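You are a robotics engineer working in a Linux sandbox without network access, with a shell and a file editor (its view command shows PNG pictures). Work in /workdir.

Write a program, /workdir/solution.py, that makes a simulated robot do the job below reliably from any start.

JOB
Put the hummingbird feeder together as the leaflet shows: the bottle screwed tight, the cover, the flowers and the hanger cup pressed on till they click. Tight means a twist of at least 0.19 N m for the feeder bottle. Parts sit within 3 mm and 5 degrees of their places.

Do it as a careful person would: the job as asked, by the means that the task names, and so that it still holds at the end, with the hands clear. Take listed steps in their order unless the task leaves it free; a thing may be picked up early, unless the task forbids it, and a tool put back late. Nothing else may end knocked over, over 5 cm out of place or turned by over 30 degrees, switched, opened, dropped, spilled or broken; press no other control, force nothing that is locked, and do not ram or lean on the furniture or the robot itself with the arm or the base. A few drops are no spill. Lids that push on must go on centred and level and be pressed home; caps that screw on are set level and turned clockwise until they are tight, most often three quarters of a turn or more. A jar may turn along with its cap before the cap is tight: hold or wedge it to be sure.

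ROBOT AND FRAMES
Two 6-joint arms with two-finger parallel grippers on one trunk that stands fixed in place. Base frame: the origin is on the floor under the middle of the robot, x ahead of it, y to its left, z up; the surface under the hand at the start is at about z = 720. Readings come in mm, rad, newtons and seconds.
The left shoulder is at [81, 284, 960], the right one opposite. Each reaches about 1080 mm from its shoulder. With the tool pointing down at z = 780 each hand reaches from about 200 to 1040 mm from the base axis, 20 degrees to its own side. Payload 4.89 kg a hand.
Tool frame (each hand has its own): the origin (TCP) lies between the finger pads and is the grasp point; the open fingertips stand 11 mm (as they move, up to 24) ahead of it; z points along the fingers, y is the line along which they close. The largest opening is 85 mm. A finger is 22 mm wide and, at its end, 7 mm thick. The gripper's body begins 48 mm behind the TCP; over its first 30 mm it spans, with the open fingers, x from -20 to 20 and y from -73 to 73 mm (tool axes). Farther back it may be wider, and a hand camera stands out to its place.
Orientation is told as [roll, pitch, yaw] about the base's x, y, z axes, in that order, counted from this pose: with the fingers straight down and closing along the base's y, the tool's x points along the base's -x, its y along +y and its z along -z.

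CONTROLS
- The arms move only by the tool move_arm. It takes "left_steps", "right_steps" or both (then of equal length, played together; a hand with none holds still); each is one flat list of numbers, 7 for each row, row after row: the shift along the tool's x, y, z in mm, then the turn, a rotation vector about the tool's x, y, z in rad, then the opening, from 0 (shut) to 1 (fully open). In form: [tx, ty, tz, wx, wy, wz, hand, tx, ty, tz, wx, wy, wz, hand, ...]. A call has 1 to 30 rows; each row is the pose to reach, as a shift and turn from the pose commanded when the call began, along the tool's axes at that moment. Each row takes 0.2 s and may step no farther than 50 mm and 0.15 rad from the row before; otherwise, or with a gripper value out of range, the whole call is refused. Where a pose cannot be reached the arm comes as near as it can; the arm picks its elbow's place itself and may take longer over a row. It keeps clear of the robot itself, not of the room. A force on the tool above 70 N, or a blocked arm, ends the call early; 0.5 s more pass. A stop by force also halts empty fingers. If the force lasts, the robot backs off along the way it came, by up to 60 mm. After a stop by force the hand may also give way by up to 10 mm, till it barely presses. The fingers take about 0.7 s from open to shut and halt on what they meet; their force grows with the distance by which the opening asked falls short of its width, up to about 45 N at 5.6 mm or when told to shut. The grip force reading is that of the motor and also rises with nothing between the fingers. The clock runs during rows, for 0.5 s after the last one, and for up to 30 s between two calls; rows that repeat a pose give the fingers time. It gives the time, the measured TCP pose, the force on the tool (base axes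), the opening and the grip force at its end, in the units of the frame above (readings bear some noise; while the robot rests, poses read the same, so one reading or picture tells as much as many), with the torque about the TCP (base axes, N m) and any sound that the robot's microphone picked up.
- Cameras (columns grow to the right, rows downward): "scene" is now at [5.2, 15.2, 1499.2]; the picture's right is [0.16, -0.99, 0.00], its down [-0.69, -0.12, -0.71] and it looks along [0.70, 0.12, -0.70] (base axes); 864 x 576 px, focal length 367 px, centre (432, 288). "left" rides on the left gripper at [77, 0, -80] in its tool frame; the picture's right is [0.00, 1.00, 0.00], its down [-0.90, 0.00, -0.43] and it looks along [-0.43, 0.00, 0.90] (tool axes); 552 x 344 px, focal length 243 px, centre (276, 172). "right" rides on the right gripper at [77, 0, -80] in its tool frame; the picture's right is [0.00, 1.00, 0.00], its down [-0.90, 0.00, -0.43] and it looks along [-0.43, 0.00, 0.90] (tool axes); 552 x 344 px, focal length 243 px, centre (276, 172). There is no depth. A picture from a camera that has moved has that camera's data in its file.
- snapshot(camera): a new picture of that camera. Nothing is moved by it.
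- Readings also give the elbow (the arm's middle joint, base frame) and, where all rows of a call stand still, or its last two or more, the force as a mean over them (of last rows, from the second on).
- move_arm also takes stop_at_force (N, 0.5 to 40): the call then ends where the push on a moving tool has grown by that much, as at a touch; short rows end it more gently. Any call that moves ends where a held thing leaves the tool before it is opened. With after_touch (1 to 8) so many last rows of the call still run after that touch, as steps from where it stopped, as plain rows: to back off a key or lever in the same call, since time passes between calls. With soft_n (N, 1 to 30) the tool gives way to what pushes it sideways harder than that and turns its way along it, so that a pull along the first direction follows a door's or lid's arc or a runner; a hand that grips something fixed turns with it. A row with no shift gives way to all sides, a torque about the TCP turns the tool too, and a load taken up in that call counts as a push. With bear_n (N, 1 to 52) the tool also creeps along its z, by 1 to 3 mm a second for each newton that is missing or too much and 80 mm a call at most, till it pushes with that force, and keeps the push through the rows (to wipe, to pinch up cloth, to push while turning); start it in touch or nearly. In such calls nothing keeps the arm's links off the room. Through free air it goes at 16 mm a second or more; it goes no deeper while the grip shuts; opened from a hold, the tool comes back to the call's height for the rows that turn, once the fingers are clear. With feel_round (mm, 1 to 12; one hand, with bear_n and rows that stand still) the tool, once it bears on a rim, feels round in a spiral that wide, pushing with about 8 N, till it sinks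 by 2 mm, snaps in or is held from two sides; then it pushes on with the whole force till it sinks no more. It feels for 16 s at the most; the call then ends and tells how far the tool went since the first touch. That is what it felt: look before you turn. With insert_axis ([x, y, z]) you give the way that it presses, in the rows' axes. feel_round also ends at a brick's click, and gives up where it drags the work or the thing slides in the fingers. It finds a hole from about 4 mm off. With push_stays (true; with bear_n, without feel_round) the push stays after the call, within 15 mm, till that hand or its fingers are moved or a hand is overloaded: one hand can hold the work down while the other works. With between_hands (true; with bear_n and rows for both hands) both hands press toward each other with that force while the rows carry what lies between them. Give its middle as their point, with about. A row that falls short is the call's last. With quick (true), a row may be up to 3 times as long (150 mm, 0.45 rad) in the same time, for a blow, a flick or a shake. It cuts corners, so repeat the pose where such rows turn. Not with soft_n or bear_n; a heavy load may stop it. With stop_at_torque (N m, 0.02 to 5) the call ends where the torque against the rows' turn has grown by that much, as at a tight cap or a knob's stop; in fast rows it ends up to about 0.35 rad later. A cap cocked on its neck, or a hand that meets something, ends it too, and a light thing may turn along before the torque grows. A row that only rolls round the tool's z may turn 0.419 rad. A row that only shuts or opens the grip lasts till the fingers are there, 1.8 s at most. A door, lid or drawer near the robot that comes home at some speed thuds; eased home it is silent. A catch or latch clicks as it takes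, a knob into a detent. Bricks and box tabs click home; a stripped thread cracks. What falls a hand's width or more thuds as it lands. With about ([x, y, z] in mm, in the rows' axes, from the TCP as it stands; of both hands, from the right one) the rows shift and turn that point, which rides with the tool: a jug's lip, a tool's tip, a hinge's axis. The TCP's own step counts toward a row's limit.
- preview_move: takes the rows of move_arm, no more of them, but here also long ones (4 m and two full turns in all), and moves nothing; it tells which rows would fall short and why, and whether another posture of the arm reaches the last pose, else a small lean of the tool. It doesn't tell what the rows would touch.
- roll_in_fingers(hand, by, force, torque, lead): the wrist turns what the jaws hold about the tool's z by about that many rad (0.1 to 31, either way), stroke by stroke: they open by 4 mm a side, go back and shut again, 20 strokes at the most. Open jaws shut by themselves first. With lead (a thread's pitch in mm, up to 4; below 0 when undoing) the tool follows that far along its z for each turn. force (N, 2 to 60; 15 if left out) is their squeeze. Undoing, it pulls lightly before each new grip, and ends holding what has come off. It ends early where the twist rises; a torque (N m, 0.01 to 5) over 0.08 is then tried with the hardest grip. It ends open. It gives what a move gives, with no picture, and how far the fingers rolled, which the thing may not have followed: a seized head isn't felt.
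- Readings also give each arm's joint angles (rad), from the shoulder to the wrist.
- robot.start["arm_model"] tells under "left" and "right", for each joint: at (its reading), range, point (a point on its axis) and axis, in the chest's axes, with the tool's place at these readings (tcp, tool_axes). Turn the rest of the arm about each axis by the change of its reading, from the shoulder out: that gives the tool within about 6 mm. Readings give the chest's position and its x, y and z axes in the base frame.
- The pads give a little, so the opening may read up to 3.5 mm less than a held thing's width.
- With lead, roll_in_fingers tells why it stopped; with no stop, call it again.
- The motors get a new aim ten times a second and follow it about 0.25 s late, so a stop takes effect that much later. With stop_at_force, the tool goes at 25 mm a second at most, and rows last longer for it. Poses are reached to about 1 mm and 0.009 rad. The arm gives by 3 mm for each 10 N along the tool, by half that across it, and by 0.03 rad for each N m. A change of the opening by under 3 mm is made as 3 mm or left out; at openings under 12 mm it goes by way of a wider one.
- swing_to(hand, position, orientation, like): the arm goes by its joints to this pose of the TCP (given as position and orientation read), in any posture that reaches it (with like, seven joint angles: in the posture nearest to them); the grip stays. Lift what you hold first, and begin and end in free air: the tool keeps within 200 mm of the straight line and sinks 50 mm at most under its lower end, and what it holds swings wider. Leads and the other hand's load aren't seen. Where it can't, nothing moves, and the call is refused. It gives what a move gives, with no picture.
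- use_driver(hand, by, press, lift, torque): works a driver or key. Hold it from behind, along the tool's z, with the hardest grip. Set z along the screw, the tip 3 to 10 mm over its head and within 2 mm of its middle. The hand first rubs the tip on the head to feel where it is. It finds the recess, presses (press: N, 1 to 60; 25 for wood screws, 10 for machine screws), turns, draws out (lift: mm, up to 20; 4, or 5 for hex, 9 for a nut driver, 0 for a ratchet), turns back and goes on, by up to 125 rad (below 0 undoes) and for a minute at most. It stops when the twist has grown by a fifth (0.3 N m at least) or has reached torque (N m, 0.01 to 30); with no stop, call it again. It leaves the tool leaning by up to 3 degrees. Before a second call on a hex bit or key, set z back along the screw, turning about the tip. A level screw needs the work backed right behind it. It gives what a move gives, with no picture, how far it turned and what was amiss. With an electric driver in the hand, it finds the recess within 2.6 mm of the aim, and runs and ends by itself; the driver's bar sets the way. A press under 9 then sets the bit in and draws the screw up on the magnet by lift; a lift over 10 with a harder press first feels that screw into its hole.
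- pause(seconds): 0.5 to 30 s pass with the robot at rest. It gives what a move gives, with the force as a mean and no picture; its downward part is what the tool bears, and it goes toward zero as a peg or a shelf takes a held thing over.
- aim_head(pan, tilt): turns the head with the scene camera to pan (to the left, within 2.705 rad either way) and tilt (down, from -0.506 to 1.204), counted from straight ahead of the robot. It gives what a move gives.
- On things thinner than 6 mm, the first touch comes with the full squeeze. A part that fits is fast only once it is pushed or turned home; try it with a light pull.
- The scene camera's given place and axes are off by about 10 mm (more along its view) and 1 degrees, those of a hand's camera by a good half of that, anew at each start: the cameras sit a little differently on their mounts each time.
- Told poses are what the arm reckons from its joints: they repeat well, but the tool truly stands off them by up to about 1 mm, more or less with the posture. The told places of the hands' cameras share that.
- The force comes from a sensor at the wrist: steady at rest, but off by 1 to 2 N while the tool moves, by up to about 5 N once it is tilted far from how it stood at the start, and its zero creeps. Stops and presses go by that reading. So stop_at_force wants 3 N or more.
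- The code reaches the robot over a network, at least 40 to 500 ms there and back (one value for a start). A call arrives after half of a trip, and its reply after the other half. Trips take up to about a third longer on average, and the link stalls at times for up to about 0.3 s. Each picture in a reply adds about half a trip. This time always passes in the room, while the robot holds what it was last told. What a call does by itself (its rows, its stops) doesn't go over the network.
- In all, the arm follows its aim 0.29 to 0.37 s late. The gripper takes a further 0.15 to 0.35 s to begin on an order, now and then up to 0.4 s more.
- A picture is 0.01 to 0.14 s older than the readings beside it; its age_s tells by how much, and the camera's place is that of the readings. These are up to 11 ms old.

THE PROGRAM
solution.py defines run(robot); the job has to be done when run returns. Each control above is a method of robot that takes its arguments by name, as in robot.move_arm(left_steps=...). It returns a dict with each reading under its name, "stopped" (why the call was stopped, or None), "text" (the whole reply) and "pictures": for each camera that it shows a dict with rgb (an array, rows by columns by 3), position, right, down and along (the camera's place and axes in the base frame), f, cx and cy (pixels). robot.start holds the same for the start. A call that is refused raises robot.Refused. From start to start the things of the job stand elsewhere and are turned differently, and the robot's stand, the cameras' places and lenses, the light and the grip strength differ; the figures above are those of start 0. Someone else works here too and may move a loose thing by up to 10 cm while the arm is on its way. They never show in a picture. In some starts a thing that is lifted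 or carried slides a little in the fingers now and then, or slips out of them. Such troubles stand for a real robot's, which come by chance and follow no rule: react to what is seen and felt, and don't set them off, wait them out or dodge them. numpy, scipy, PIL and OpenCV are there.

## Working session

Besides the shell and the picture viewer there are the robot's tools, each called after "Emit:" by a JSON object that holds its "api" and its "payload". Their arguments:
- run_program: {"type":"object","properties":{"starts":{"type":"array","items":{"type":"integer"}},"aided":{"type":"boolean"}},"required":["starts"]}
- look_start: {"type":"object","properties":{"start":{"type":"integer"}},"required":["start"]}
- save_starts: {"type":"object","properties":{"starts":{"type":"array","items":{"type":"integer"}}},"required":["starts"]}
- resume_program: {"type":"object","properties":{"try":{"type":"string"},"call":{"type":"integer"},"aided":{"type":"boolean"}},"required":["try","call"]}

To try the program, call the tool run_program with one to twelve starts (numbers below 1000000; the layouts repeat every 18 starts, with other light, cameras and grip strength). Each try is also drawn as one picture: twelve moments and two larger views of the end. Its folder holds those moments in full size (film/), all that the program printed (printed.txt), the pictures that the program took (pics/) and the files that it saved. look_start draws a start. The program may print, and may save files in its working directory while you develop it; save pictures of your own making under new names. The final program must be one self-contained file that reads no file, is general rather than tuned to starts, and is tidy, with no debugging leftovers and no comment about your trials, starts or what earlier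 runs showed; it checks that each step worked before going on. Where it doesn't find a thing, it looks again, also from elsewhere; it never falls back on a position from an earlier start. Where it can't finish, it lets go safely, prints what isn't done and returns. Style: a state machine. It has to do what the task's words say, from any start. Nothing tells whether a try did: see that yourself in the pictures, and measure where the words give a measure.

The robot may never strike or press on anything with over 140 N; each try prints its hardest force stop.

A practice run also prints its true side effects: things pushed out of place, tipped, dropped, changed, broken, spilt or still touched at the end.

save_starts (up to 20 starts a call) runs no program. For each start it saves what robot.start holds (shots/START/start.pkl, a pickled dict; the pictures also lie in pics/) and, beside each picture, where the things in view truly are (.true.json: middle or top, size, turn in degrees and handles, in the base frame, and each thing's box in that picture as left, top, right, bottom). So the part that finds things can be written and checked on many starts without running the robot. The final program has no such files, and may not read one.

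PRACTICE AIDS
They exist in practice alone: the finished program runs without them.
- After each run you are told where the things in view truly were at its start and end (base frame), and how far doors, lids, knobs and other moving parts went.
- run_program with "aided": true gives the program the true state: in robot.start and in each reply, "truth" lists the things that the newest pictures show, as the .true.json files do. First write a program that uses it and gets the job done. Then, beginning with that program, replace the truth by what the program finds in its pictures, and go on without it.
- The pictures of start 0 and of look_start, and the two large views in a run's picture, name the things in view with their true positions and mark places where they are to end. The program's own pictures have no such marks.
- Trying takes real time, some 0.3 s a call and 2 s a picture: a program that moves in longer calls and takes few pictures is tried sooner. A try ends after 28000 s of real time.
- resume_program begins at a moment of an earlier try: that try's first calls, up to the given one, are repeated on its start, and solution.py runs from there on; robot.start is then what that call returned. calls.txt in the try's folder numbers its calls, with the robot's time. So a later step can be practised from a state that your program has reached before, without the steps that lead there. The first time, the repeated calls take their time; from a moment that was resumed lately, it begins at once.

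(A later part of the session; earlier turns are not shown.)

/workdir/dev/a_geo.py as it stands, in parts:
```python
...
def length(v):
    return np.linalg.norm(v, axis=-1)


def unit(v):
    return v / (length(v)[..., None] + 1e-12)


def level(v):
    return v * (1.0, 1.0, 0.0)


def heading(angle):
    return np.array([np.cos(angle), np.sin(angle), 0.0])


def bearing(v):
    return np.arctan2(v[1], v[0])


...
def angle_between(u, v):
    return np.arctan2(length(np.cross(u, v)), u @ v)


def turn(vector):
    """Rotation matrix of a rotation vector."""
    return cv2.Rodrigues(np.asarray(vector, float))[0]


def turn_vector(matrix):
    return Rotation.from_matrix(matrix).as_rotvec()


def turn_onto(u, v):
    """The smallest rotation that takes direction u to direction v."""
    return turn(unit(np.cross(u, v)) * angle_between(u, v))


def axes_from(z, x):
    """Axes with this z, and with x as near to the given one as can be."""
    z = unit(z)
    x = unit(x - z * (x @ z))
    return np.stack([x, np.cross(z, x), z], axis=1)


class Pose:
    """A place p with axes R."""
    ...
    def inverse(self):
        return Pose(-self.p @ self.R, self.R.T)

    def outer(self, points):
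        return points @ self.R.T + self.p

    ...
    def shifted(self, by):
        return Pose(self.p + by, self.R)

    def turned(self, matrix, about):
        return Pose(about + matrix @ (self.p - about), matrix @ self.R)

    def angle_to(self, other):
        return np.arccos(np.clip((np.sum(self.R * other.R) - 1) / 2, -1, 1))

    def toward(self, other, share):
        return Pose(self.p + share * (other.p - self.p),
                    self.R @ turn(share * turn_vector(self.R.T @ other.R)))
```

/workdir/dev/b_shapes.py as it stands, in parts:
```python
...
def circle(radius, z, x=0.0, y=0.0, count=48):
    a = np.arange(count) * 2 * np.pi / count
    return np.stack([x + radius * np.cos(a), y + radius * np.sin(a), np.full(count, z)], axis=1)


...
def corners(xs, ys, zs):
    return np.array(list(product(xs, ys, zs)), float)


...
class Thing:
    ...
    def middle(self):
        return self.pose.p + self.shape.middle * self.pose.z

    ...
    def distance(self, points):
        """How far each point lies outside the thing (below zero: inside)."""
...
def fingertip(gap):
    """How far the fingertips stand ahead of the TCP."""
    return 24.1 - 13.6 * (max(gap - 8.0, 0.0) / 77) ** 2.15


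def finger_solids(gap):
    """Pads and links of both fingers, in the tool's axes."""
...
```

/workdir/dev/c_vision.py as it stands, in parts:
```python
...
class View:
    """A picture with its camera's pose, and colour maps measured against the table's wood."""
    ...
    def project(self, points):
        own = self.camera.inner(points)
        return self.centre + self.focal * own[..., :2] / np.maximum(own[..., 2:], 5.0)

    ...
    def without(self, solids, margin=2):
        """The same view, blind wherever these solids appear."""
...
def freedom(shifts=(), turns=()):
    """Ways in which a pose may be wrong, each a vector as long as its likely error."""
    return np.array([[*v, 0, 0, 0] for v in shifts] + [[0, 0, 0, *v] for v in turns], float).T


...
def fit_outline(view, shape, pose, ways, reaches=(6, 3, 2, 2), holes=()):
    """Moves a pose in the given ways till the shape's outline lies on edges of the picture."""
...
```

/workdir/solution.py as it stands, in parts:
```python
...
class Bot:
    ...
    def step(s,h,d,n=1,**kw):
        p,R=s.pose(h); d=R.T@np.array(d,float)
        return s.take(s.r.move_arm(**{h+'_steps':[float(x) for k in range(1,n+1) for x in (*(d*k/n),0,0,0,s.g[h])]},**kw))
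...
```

View /tmp/a.png

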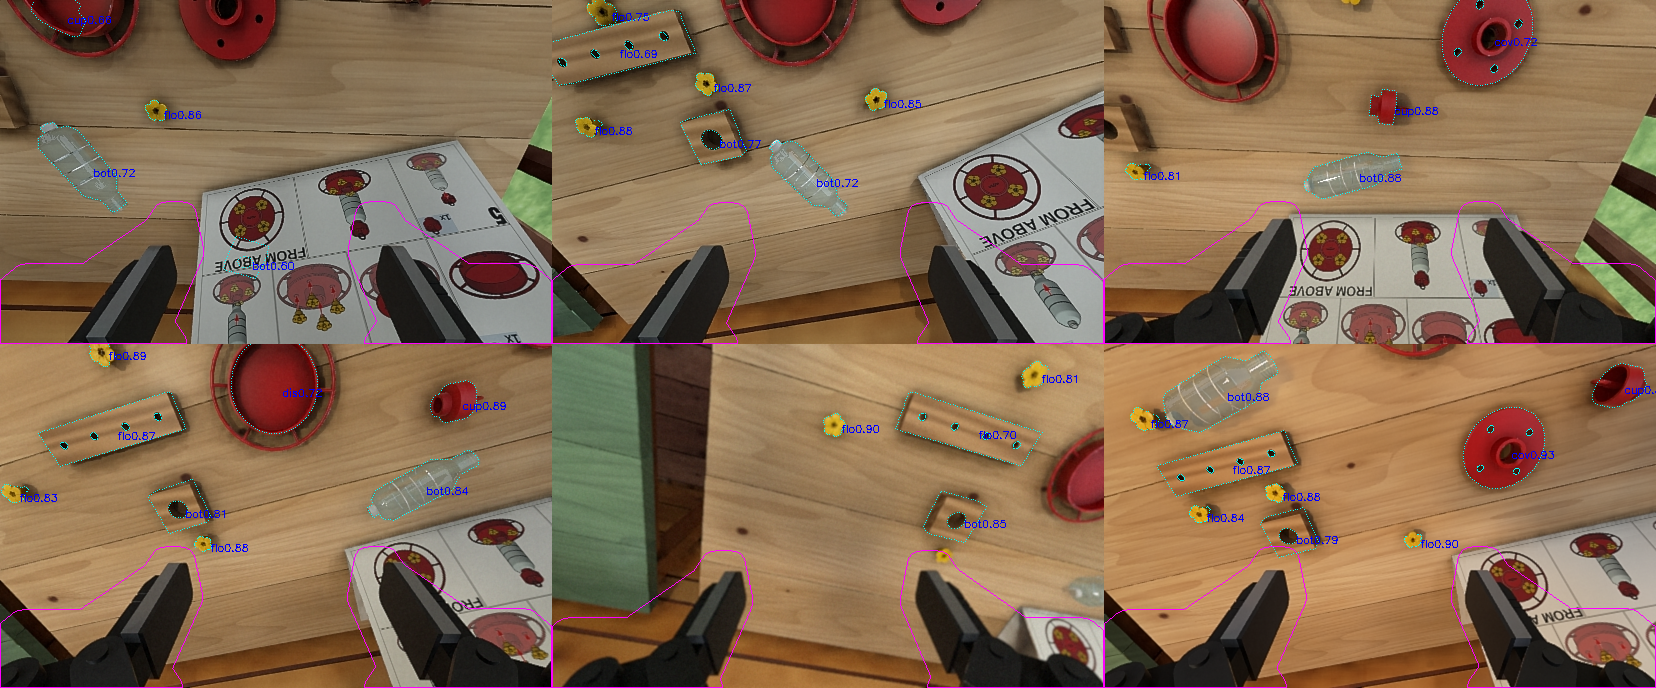

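```bash
cd /workdir; cat >> dev/c_vision.py <<'E'
def fit_mount(mount, shots):
    """A hand camera's pose on the tool, such that its (tool pose, view, things) shots agree."""
    sights = [(k, tool, view.rays(view.project(thing.middle)), thing)
              for k, (tool, view, things) in enumerate(shots) for thing in things]
    rivals = np.array([[a[0] != b[0] and a[3].shape is b[3].shape for b in sights] for a in sights])
    shot_of = np.array([sight[0] for sight in sights])

    def changed(change):
        return mount @ Pose(change[:3], turn(change[3:]))

    def places(change):
        cameras = [tool @ changed(change) for tool, _, _ in shots]
        starts = np.array([cameras[k].p for k in shot_of])
        rays = np.array([cameras[k].R @ ray for k, _, ray, _ in sights])
        drops = np.array([sight[3].middle[2] for sight in sights]) - starts[:, 2]
        return (starts + rays * (drops / rays[:, 2])[:, None])[:, :2]

    change, likely = np.zeros(6), np.repeat([8.0, 1.5 * DEG], 3)
    for reach in (70, 25, 8, 3):
        found = places(change) if sights else np.zeros((0, 2))
        apart = np.where(rivals, length(found[:, None] - found[None]), np.inf)
        pairs = np.array([(i, j) for i, j in combinations(range(len(sights)), 2) if apart[i, j] < reach
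                          and apart[i, j] == apart[i, shot_of == shot_of[j]].min()])
        if len(pairs) < 6:
            return mount, 0
        noise = reach / 6

        def misses(change):
            found = places(change)
            return np.concatenate([(found[pairs[:, 0]] - found[pairs[:, 1]]).ravel() / noise, change / likely])

        change = least_squares(misses, change, x_scale=likely, loss="cauchy", f_scale=1.5).x
    return changed(change), len(pairs)


def agreed(sightings, hints):
    """The things that several pictures agree on. Hints are rough sightings that add weight."""
    things = []
    for shape in {thing.shape: None for thing in sightings + hints}:
        groups = []
        for thing in sorted((t for t in sightings if t.shape is shape), key=lambda t: -t.score):
            near = [group for group in groups if length(level(group[0].middle - thing.middle)) < 25]
            near[0].append(thing) if near else groups.append([thing])
        rough = [hint for hint in hints if hint.shape is shape]
        weighed = [(sum(t.score - 0.55 for t in group)
                    + 0.2 * any(length(hint.middle - group[0].middle) < 60 for hint in rough), group[0])
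                   for group in groups]
        weighed += [(0.14, hint) for hint in rough
                    if all(length(hint.middle - group[0].middle) >= 60 for group in groups)]
        weighed.sort(key=lambda pair: -pair[0])
        things += [thing for weight, thing in weighed[:shape.count] if weight > 0.13]
    return things


def fit_held(view, shape, tool, expected):
    """The pose of a thing between the fingers, which may have slid or swung from the expected one."""
    def ways(slide, swing):
        across = [unit(v - expected.z * (v @ expected.z)) for v in (np.cross(tool.y, expected.z), tool.y)]
        return freedom([slide * tool.x, 1.0 * tool.y, slide * tool.z],
                       [1.5 * DEG * across[0], swing * DEG * across[1], 0.3 * expected.z])

    def fitted(pose, slide, swing, reaches):
        if len(shape.spins) > 1:
            poses = [Pose(pose.p, pose.R @ turn(spin * Z)) for spin in np.arange(8) * 9 * DEG]
            fits = [fit_outline(view, shape, pose, ways(slide, swing), reaches[:2]) for pose in poses]
            pose = Pose(pose.p, pose.R @ turn(9 * DEG * np.argmax([fit.support for fit in fits]) * Z))
        return fit_outline(view, shape, pose, ways(slide, swing), reaches)

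    best = fitted(expected, 1.5, 2, (6, 3, 2, 2))
    if best.support < 0.8 or best.surprise > 3:
        pads = tool.outer(12 * Z)
        starts = [(0, 0, 0), (0, 0, -12), (0, 0, 12), (0, 0, -25), (0, 0, 25), (7, 0, 0), (-7, 0, 0), (0, 7, 0),
                  (0, -7, 0)]
        for dx, dz, swing in starts:
            pose = expected.turned(turn(swing * DEG * tool.y), pads).shifted(dx * tool.x + dz * tool.z)
            fit = fitted(pose, 6, 10, (16, 8, 4, 2, 2))
            if fit.support > best.support + 0.04 and fit.seen > 0.7 * best.seen:
                best = fit
    return best


E
cat > dev/d_arm.py <<'E'
# ---------------------------------------------------------------------------------------- arms

UPPER_ARM, FOREARM, SIDE_OFFSET, WRIST_LINK, TOOL_LENGTH = 425.0, 392.0, 134.0, 100.0, 242.0
JOINT_LOW = np.array([-2.0, -1.0, 0.3, -0.2, 0.45, -2.95])
JOINT_HIGH = np.array([2.0, 1.9, 2.6, 4.0, 2.7, 2.95])
FULL_GAP = 85.0


class Setback(Exception):
    """A step did not work out."""


class Link:
    """The robot, with its newest readings and the clicks heard so far."""

    def __init__(self, robot):
        self.robot, self.readings, self.clicks = robot, dict(robot.start), 0

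    def call(self, control, **arguments):
        try:
            reply = getattr(self.robot, control)(**arguments)
        except self.robot.Refused as refusal:
            raise Setback(f"{control} was refused: {refusal}") from refusal
        self.readings.update(reply)
        for line in reply["text"].splitlines():
            self.clicks += "heard" in line and ("snap" in line or "click" in line)
        return reply


def camera_pose(picture):
    axes = np.stack([picture["right"], picture["down"], picture["along"]], axis=1)
    return Pose(picture["position"], Rotation.from_matrix(axes).as_matrix())


def hand_balls(gap):
    """Balls (x, y, z, radius, in the tool's axes) that fill fingers, gripper and camera."""
    tip, half = fingertip(gap), gap / 2
    balls = []
    for side in (-1, 1):
        balls += [(x, side * y, z, 0) for x in (-11, -4, 4, 11) for y in (half, half + 7.5)
                  for z in (tip, tip - 9, tip - 18, tip - 28)]
        balls += [(0, side * (half + 8), tip - 26, 8), (0, side * (half + 10), tip - 46, 14)]
        balls += [(0, side * y, -66, 22) for y in (14, 22 + 0.19 * gap, 28 + 0.29 * gap)]
        balls += [(76, side * 16, -88, 22)]
    balls += [(0, 0, -100, 44), (45, 0, -100, 22), (0, 0, -140, 46), (0, 0, -190, 52)]
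    return np.array(balls, float)


def load_balls(thing):
    """Points on a held thing, in the same form."""
    rings = [circle(r, z, count=max(8, int(r / 2.5))) for r, z0, z1 in thing.shape.drums
             for z in np.linspace(z0, z1, 2 + int((z1 - z0) / 30))]
    points = thing.pose.outer(np.vstack(rings))
    return np.column_stack([points, np.zeros(len(points))])


class Arm:
    def __init__(self, link, name):
        self.link, self.name = link, name
        self.side = 1 if name == "left" else -1
        self.base = np.array([60.0, 420.0 * self.side, 960.0])
        self.opening = min(self.gap, FULL_GAP)
        self.mount = self.pose.inverse() @ camera_pose(link.readings["pictures"][name])
        self.calibrated, self.wood = False, None
        self.load = None        # the held thing, in the tool's axes

    def reading(self, name):
        return np.array(self.link.readings[f"{self.name}_{name}"], float)

    @property
    def pose(self):
        return Pose(self.reading("position"),
                    Rotation.from_euler("xyz", self.reading("orientation")).as_matrix() @ DOWN)

    @property
    def gap(self):
        return float(self.reading("finger_gap"))

    @property
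    def joints(self):
        return np.delete(self.reading("joint angles"), 2)

    @property
    def held(self):
        return Thing(self.load.shape, self.pose @ self.load.pose)

    def solve(self, pose):
        """Joint angles for a pose of the tool, or None where the arm has no comfortable posture."""
        wrist = pose.p - TOOL_LENGTH * pose.z - self.base
        out = np.hypot(wrist[0], wrist[1])
        if out < 280:
            return None
        pan = bearing(wrist) + self.side * np.arcsin(SIDE_OFFSET / out)
        rest = turn(-pan * Z) @ pose.R @ DOWN
        pitch = np.arctan2(rest[0, 2], rest[2, 2])
        r = np.sqrt(out ** 2 - SIDE_OFFSET ** 2) - WRIST_LINK * np.cos(pitch)
        z = wrist[2] + WRIST_LINK * np.sin(pitch)
        cosine = (r * r + z * z - UPPER_ARM ** 2 - FOREARM ** 2) / (2 * UPPER_ARM * FOREARM)
        elbow = np.arccos(np.clip(cosine, -1, 1))
        lift = np.arctan2(r, z) - np.arctan2(FOREARM * np.sin(elbow), UPPER_ARM + FOREARM * cosine)
        joints = np.array([-self.side * pan, lift, elbow, lift + elbow - pitch,
                           np.pi / 2 - self.side * np.arcsin(np.clip(rest[1, 2], -1, 1)),
                           self.side * np.arctan2(rest[1, 0], rest[1, 1])])
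        return joints if np.all((joints > JOINT_LOW) & (joints < JOINT_HIGH)) else None

    def chain(self, joints):
        """The tool's pose at these joint angles, and balls that fill forearm and wrist."""
        pan, pitch = turn(-self.side * joints[0] * Z), joints[1] + joints[2] - joints[3]
        R = (pan @ turn(pitch * Y) @ turn(self.side * (joints[4] - np.pi / 2) * X)
             @ turn(self.side * joints[5] * Z) @ DOWN)
        elbow = UPPER_ARM * turn(joints[1] * Y)[:, 2]
        end = elbow + FOREARM * turn((joints[1] + joints[2]) * Y)[:, 2]
        offset = end - self.side * SIDE_OFFSET * Y
        wrist = offset + WRIST_LINK * turn(pitch * Y)[:, 0]
        centres = self.base + np.array([*np.linspace(elbow, end, 6), (end + offset) / 2, offset, wrist]) @ pan.T
        return Pose(centres[-1] + TOOL_LENGTH * R[:, 2], R), np.column_stack([centres, np.full(9, 66.0)])

    def balls(self, joints, gap, load=None):
        """Balls that fill the arm, its hand and what it holds."""
        pose, arm = self.chain(joints)
        hand = np.vstack([hand_balls(gap)] + ([load_balls(load)] if load else []))
        return np.vstack([np.column_stack([pose.outer(hand[:, :3]), hand[:, 3]]), arm])

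    def strain(self, joints):
        """How awkward a posture is."""
        return (8 * max(0.0, 0.7 - joints[2]) + 0.4 * joints[5] ** 2 + 2 * (joints[4] - np.pi / 2) ** 2
                + 2 * max(0.0, 1.4 - joints[3]) + 4 * max(0.0, joints[2] - 2.2))

    def play(self, poses, **options):
        """One call through these poses. Gives why it was stopped, if it was."""
        back = self.pose.inverse()
        steps = [float(number) for step in (back @ pose for pose in poses)
                 for number in (*step.p, *turn_vector(step.R), self.opening / FULL_GAP)]
        return self.link.call("move_arm", **{f"{self.name}_steps": steps}, **options)["stopped"]

    def follow(self, path):
        """Goes along a path through free air."""
        for first in range(0, len(path), 28):
            piece = path[first:first + 28]
            stopped = self.play(piece + piece[-1:] * 2)
            if stopped or length(self.pose.p - piece[-1].p) > 12 or self.pose.angle_to(piece[-1]) > 0.06:
                raise Setback(f"the {self.name} arm fell short ({stopped})")

    def move(self, goal):
        self.follow(line(self.pose, goal))

    def feel(self, goal, force, step=5.0):
        """Goes straight toward the goal. Tells whether it was stopped by a touch."""
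        path = line(self.pose, goal, step)
        for first in range(0, len(path), 29):
            piece = path[first:first + 29]
            if self.play(piece + piece[-1:], stop_at_force=force):
                return True
        return False

    def press(self, force, rows=10, **options):
        """Pushes straight down with this force."""
        pose = self.pose
        return self.play([pose] * rows, bear_n=force, insert_axis=[float(c) for c in -Z @ pose.R], **options)

    def set_gap(self, gap):
        self.opening = float(np.clip(gap, 0, FULL_GAP))
        self.link.call("move_arm", **{f"{self.name}_steps": [0.0] * 6 + [self.opening / FULL_GAP]})

    def view(self, picture, tool, gap):
        """A picture of this hand's camera: as it is, and blind where the fingers are."""
        plain = View(picture, tool @ self.mount, self.wood)
        self.wood = plain.wood
        return plain, plain.without([tool.outer(solid) for solid in finger_solids(gap)],
                                    4 if self.calibrated else 22)

    def photograph(self):
        return self.link.call("snapshot", camera=self.name)["pictures"][self.name], self.pose, self.gap


def line(start, goal, step=40.0):
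    count = int(max(length(goal.p - start.p) / step, start.angle_to(goal) / 0.13)) + 1
    return [start.toward(goal, (k + 1) / count) for k in range(count)]


E
cat > dev/e_plan.py <<'E'
# ------------------------------------------------------------------------------------ planning

CARRY_FLOOR = TABLE + 64        # nothing that lies on the table stands this high
BACK_WALL, SIDE_LIMITS = 1230.0, (-760.0, 800.0)


class Room:
    """What an arm has to keep clear of."""

    def __init__(self, things, balls):
        self.things, self.balls = things, balls

    def clearance(self, balls):
        centres, radii = balls[:, :3], balls[:, 3]
        low, high = (centres - radii[:, None]).min(axis=0), (centres + radii[:, None]).max(axis=0)
        gaps = [60.0, 3 * (low[2] - TABLE), BACK_WALL - high[0], low[1] - SIDE_LIMITS[0], SIDE_LIMITS[1] - high[1]]
        for thing in self.things:
            near = length(centres - thing.middle) - radii < (400 if thing.shape is LEAFLET else 165)
            if near.any():
                margin = 6 if thing.shape is LEAFLET else 0
                gaps.append((thing.distance(centres[near]) - radii[near]).min() - margin)
        apart = length(centres[:, None] - self.balls[None, :, :3]) - radii[:, None] - self.balls[None, :, 3]
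        return min(*gaps, apart.min(initial=99.0) - 10)

    def along(self, arm, poses, gap, load=None):
        """The least clearance at these poses; far below zero if one is out of reach."""
        postures = [arm.solve(pose) for pose in poses]
        if any(joints is None for joints in postures):
            return -999.0
        return min(self.clearance(arm.balls(joints, gap, load)) for joints in postures)


def raised(arm, pose, z):
    """The pose lifted to this height, and drawn in as far as the arm's reach asks."""
    pose = pose.shifted(max(0.0, z - pose.p[2]) * Z)
    inward = unit(level(arm.base - pose.p))
    return next((near for near in (pose.shifted(d * inward) for d in range(0, 200, 10))
                 if arm.solve(near) is not None), pose)


def swing(arm, start, goal, straight):
    """From one pose to another, the tool turning as it does when the joints move evenly."""
    ends = [arm.joints if arm.solve(start) is None else arm.solve(start), arm.solve(goal)]
    if ends[1] is None:
        return None
    count = int(max(length(goal.p - start.p) / 40, np.abs(ends[1] - ends[0])[3:].max() / 0.13)) + 1
    while True:
        shares = np.arange(1, count + 1) / count
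        path = [arm.chain(ends[0] + share * (ends[1] - ends[0]))[0] for share in shares]
        if straight:
            path = [Pose(start.p + share * (goal.p - start.p), pose.R) for share, pose in zip(shares, path)]
        if all(length(b.p - a.p) < 45 and a.angle_to(b) < 0.135 for a, b in zip([start] + path, path)):
            return path
        count += 1 + count // 8


def route(arm, goal, room):
    """The lowest path to the goal that stays clear: up, across and down."""
    start, gap = arm.pose, max(arm.gap, arm.opening)
    at_ends = [room.clearance(arm.balls(arm.joints, gap, arm.load)), room.along(arm, [goal], gap, arm.load)]
    far = length(level(goal.p - start.p)) > 25 or start.angle_to(goal) > 0.3
    for rise, straight in product((0, 20, 45, 75, 110, 160, 220, 300), (True, False)):
        height = (min if rise == 0 else max)(start.p[2], goal.p[2]) + max(rise - 20, 0)
        up, down = raised(arm, start, height), raised(arm, goal, height)
        across = swing(arm, up, down, straight)
        if across is None or room.along(arm, across, gap, arm.load) < (18 if far else min(18, min(at_ends) - 3)):
            continue
        lowest = min((balls[:, 2] - balls[:, 3]).min()
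                     for balls in (arm.balls(arm.solve(pose), gap, arm.load) for pose in across))
        legs = [line(start, up, 20), line(down, goal, 20)]
        if (lowest > CARRY_FLOOR or not far) and all(
                room.along(arm, leg[1:] or leg[:0] or [down], gap, arm.load) > min(10, end - 3)
                for leg, end in zip(legs, at_ends)):
            return line(start, up) + [up] + across + [down] + line(down, goal)
    raise Setback(f"no clear way for the {arm.name} arm")


def viewpoint(arm, target, distance, room, roll=0.0, leans=(0, 10, 20, 30, 40, 50)):
    """A pose from which the hand camera sees the target above the fingers, or None."""
    outward = bearing(target - arm.base)
    for lean, aside in product(leans, (0, 30, -30, 60, -60)):
        R = turn((outward + aside * DEG) * Z) @ turn(-lean * DEG * Y) @ turn(roll * Z) @ DOWN
        pose = Pose(target - R @ arm.mount.outer(distance * unit(np.array([0, -0.17, 1.0]))), R)
        if room.along(arm, [pose], max(arm.gap, arm.opening), arm.load) > 25:
            return pose
    return None


@dataclass
class Grasp:
    pose: Pose
    width: float
    opening: float
    cost: float
    direct: bool        # the part can be fitted from this grasp, without laying it down anew

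    @property
    def standoff(self):
        away = Z - self.pose.z
        return self.pose.shifted(away * 78 / away[2])


def pinch(point, closing, approach, lean, width, bite):
    """The tool's pose with its fingertips so far past the point, leaning about the closing line."""
    z = turn(lean * DEG * closing) @ approach
    return Pose(point - (fingertip(width) - bite) * z, axes_from(z, np.cross(closing, z)))


def standing_grasps(thing):
    shape, foot = thing.shape, thing.pose.p
    for k in range(24):
        closing = heading(bearing(thing.pose.x) + k * 15 * DEG)
        for lean in (0, 10, -10, 20, -20, 30, -30, 40, -40):
            sine, cosine, cost = abs(np.sin(lean * DEG)), np.cos(lean * DEG), abs(lean) / 3
            if shape is DISH and k % 4 == 2 and abs(lean) <= 30:
                for side in (-1, 1):
                    point = foot + side * 55 * closing + 22 * Z
                    yield Grasp(pinch(point, closing, -Z, lean, 3.3, 8.5), 3.3, 19, cost, True)
            elif shape is COVER and abs(lean) <= 30:
                point = foot + (PLATE_TOP + 2 + 10 * cosine + 11 * sine) * Z
                yield Grasp(pinch(point, closing, -Z, lean, 41, 10), 41, 62, cost, True)
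            elif shape is CUP and abs(lean) <= 30:
                yield Grasp(pinch(thing.middle, closing, -Z, lean, 48, 12), 48, 68, cost, True)
            elif shape is FLOWER and thing.pose.z[2] > 0:
                bite = min(8.5, (10.3 - 9 * sine) / cosine)
                pose = pinch(thing.middle, closing, -Z, lean, 30, bite)
                yield Grasp(pose.shifted(2 * np.sign(pose.x[2].round(3)) * pose.x), 30, 46, cost, True)
            elif shape is FLOWER and abs(lean) == 40:
                pose = pinch(level(foot) + (TABLE + 4.8) * Z, closing, -Z, lean, 15, 0)
                yield Grasp(pose.shifted(9 * np.sign(pose.x[2]) * pose.x), 15, 32, 0, False)


def lying_grasps(thing):
    shape, axis = thing.shape, thing.pose.z
    width, opening, places, bites, best_lean = {BOTTLE: (55, 72, (112, 90, 65), (19, 11), 45),
                                                CUP: (48, 66, (24.5,), (15, 9), 45),
                                                FLOWER: (30, 44, (22.6,), (6,), 35)}[shape]
    across = unit(np.cross(Z, axis))
    for place, bite, roll, lean, side in product(places, bites, (0, 10, -10, 20, -20, 30, -30),
                                                 (best_lean + 7, best_lean, best_lean - 7, 15, 0, -20, -35), (1, -1)):
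        rolled = turn(roll * DEG * axis)
        pose = pinch(thing.pose.p + place * axis, side * rolled @ across, -rolled @ Z, side * lean, width, bite)
        direct = abs(lean - best_lean) < 8 and place == places[0] and (shape is FLOWER or pose.x[2] > 0)
        cost = (abs(lean - best_lean) / 2 if direct else abs(lean) / 8) + abs(roll) / 3 + (bites[0] - bite) / 2
        yield Grasp(pose, width, opening, cost, direct)


def feasible_grasps(arm, thing, room):
    """The grasps that the arm can make, best first, with posture and nearness of things in their cost."""
    lying = 0.3 < thing.tilt < 2.8
    for grasp in lying_grasps(thing) if lying else standing_grasps(thing):
        joints = arm.solve(grasp.pose)
        if joints is None or arm.solve(grasp.standoff) is None:
            continue
        clear = room.along(arm, [grasp.pose, grasp.pose.toward(grasp.standoff, 0.3)], grasp.opening)
        clear = min(clear, room.along(arm, [grasp.pose], grasp.width), room.along(arm, [grasp.standoff], grasp.opening))
        if clear > 2.5:
            grasp.cost += arm.strain(joints) + 60 / clear
            yield grasp


def upright_poses(pose, foot, yaws):
    """A thing stood upright on this point by the shortest turn, then turned about its axis."""
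    R = turn_onto(pose.z, Z) @ pose.R
    return [Pose(foot, turn((yaw - bearing(R[:, 0])) * Z) @ R) for yaw in yaws]


def best_placing(arm, load, poses, room, gap, turning=0.0):
    """(cost, pose of the thing) for the best of these poses that the arm can bring its load to."""
    options = []
    for pose in poses:
        tool = pose @ load.pose.inverse()
        joints = arm.solve(tool)
        if joints is not None and tool.z[2] < -0.5 and arm.solve(tool.shifted(45 * Z)) is not None:
            clear = room.clearance(arm.balls(joints, gap))
            if clear > 0.7:
                options.append((arm.strain(joints) + 12 / clear + turning * arm.pose.angle_to(tool), pose))
    return min(options, key=lambda option: option[0], default=None)


def free_places(things, near, radius):
    """Places on the table round which this radius is free, the roomiest and nearest first."""
    places = corners(np.arange(540, 821, 20), np.arange(-260, 461, 20), [TABLE + 15])
    room = np.min([thing.distance(places) for thing in things] + [np.full(len(places), 999.0)], axis=0) - radius
    worth = np.minimum(room, 50) - 0.15 * length(level(places - near))
    return [level(places[k]) + TABLE * Z for k in np.argsort(-worth) if room[k] > 8]


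E
cat > dev/harness.py <<'E'


# ==== dev harness
import pickle as _pk, time as _time, traceback as _tb
_LOG=[]; _run=run; _T={}
_NAMES={'feeder dish':'dish','feeder cover':'cover','feeder flower':'flower','feeder bottle':'bottle','hanger cup':'cup'}
_call=Link.call
def _logged(self,control,**a):
    rep=_call(self,control,**a)
    _T['n']=_T.get('n',0)+1
    extra=[l for l in rep['text'].split('\n') if l.strip() and not l.startswith(('clock','left_','right_','chest','head','left joints','right joints','stopped in'))]
    if control=='snapshot':
        _T['truth']=rep.get('truth')
        _LOG.append(dict(n=_T['n'],cam=a['camera'],pic=rep['pictures'][a['camera']],truth=rep.get('truth'),tag=_T.get('state'),
            read={k:v for k,v in self.readings.items() if k.startswith(('left_','right_'))},notes=[]))
    else:
        h='left' if 'left_steps' in a else 'right'
        r=self.readings
        opts={k:v for k,v in a.items() if not k.endswith('steps') and k!='insert_axis'}
        _F.write(f"{_T['n']} t{r['clock']} {control} {h} n{len(a.get(h+'_steps',[]))//7} {opts} p{r[h+'_position']} F{r[h+'_contact_force']} Tz{r[h+'_torque'][2]} gap{r[h+'_finger_gap']} {(rep['stopped'] or '')[:70]} {extra or ''}\n"); _F.flush()
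    return rep
Link.call=_logged
def _dbg(*a):
    _F.write('   # '+' '.join(str(x) for x in a)+'\n'); _F.flush()
def _cmp(t):
    n='cover' if t.shape is BASE else t.shape.name
    c=t.pose.p+t.pose.z*{'dish':13,'cover':16.5,'flower':12,'bottle':80,'cup':29.5,'flower block':9,'bottle block':12,'dish with cover':35.8}.get(t.shape.name,0)
    s=f"{t.shape.name} {c.round(1)} tilt{t.tilt/DEG:.1f} s{t.score:.2f}"
    T=[T for T in _T.get('truth') or [] if _NAMES.get(T['name'],T['name'])==n]
    if T:
        T=min(T,key=lambda T:length(c-T['centre'])); s+=f" ERR{(c-T['centre']).round(1)} truetilt{T['tilt']}"
    if _LOG: _LOG[-1]['notes'].append((t.shape.name,t.pose.p,t.pose.R))
    return s
_detect=detect
def detect(view,shapes,area=TABLE_AREA):
    r=_detect(view,shapes,area)
    if _T.get('state')!='survey':
        _LOG[-1]['camera']=(view.camera.p,view.camera.R)
        for t in r: _dbg('pic',len(_LOG)-1,'det',_cmp(t))
    return r
_fit_held=fit_held
def fit_held(view,shape,tool,expected,*a,**k):
    f=_fit_held(view,shape,tool,expected,*a,**k); _LOG[-1]['camera']=(view.camera.p,view.camera.R)
    _LOG[-1]['expected']=(shape.name,expected.p,expected.R)
    _dbg('pic',len(_LOG)-1,'held',_cmp(Thing(shape,f.pose,f.support)),f'seen{f.seen:.2f} surp{f.surprise:.1f} dfoot',((f.pose.p-expected.p)@tool.R).round(1),'dang',round(angle_between(f.pose.z,expected.z)/DEG,1))
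    return f
def _wrap(name):
    f=getattr(Job,name)
    def g(self,*a,**k):
        _T['state']=name; _dbg('STATE',name,f'cpu{_time.process_time():.0f}')
        r=f(self,*a,**k)
        if name=='survey':
            _T['truth']=[T for e in _LOG for T in e['truth'] or []]
            for t in self.things: _dbg('map',_cmp(t))
            for arm in self.arms: _dbg('mount',arm.name,arm.mount.p.round(2),turn_vector(arm.mount.R).round(4))
        return r
    g.__name__=name
    setattr(Job,name,g)
for _n in Job.STATES if hasattr(Job,'STATES') else ('survey','choose','pick','lay_down','mount','screw','inspect','recover','finish'):
    if hasattr(Job,_n): _wrap(_n)
_see=Job.track_feeder
def _track(self,view,*a,**k):
    r=_see(self,view,*a,**k); _LOG[-1]['camera']=(view.camera.p,view.camera.R)
    _dbg('pic',len(_LOG)-1,'feeder',r,_cmp(self.feeder),f'yaw{bearing(self.feeder.pose.x)/DEG:.1f}'); return r
Job.track_feeder=_track
def run(robot):
    global _F
    _F=open('trace.txt','w')
    import builtins; _p=builtins.print
    globals()['print']=lambda *a:(_p(*a),_dbg('PRINT',*a))
    try: _run(robot)
    except Exception: _p(_tb.format_exc()[-900:]); _dbg(_tb.format_exc())
    finally: _pk.dump(_LOG,open('log.pkl','wb'))
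E
cat > dev/build.sh <<'E'
#!/bin/bash
# build.sh [dev]  -> solution.py
cd /workdir; cat dev/[a-f]_*.py > solution.py
[ "$1" = dev ] && cat dev/harness.py >> solution.py
python3 -c "import ast;ast.parse(open('solution.py').read())" && wc -l solution.py
E
chmod +x dev/build.sh; grep -h -i "heard" runs/0*/printed.txt | cut -c1-50,200-400 | sort | uniq | head -5; grep -i -h "heard" runs/0*/calls.txt | head -3 | cut -c1-300
```

```text
bear t 39.5 [572.3, 98.7, 774.2] [0.005, -0.005, 0
push t 469.8 [575.6, 99.1, 930.2] [0.004, -0.806, 
push t 50.2 [679.3, 305.3, 773.2] [0.001, -0.003, 
push t 62.0 [535.8, 81.2, 779.4] [0.002, -0.002, 0
```

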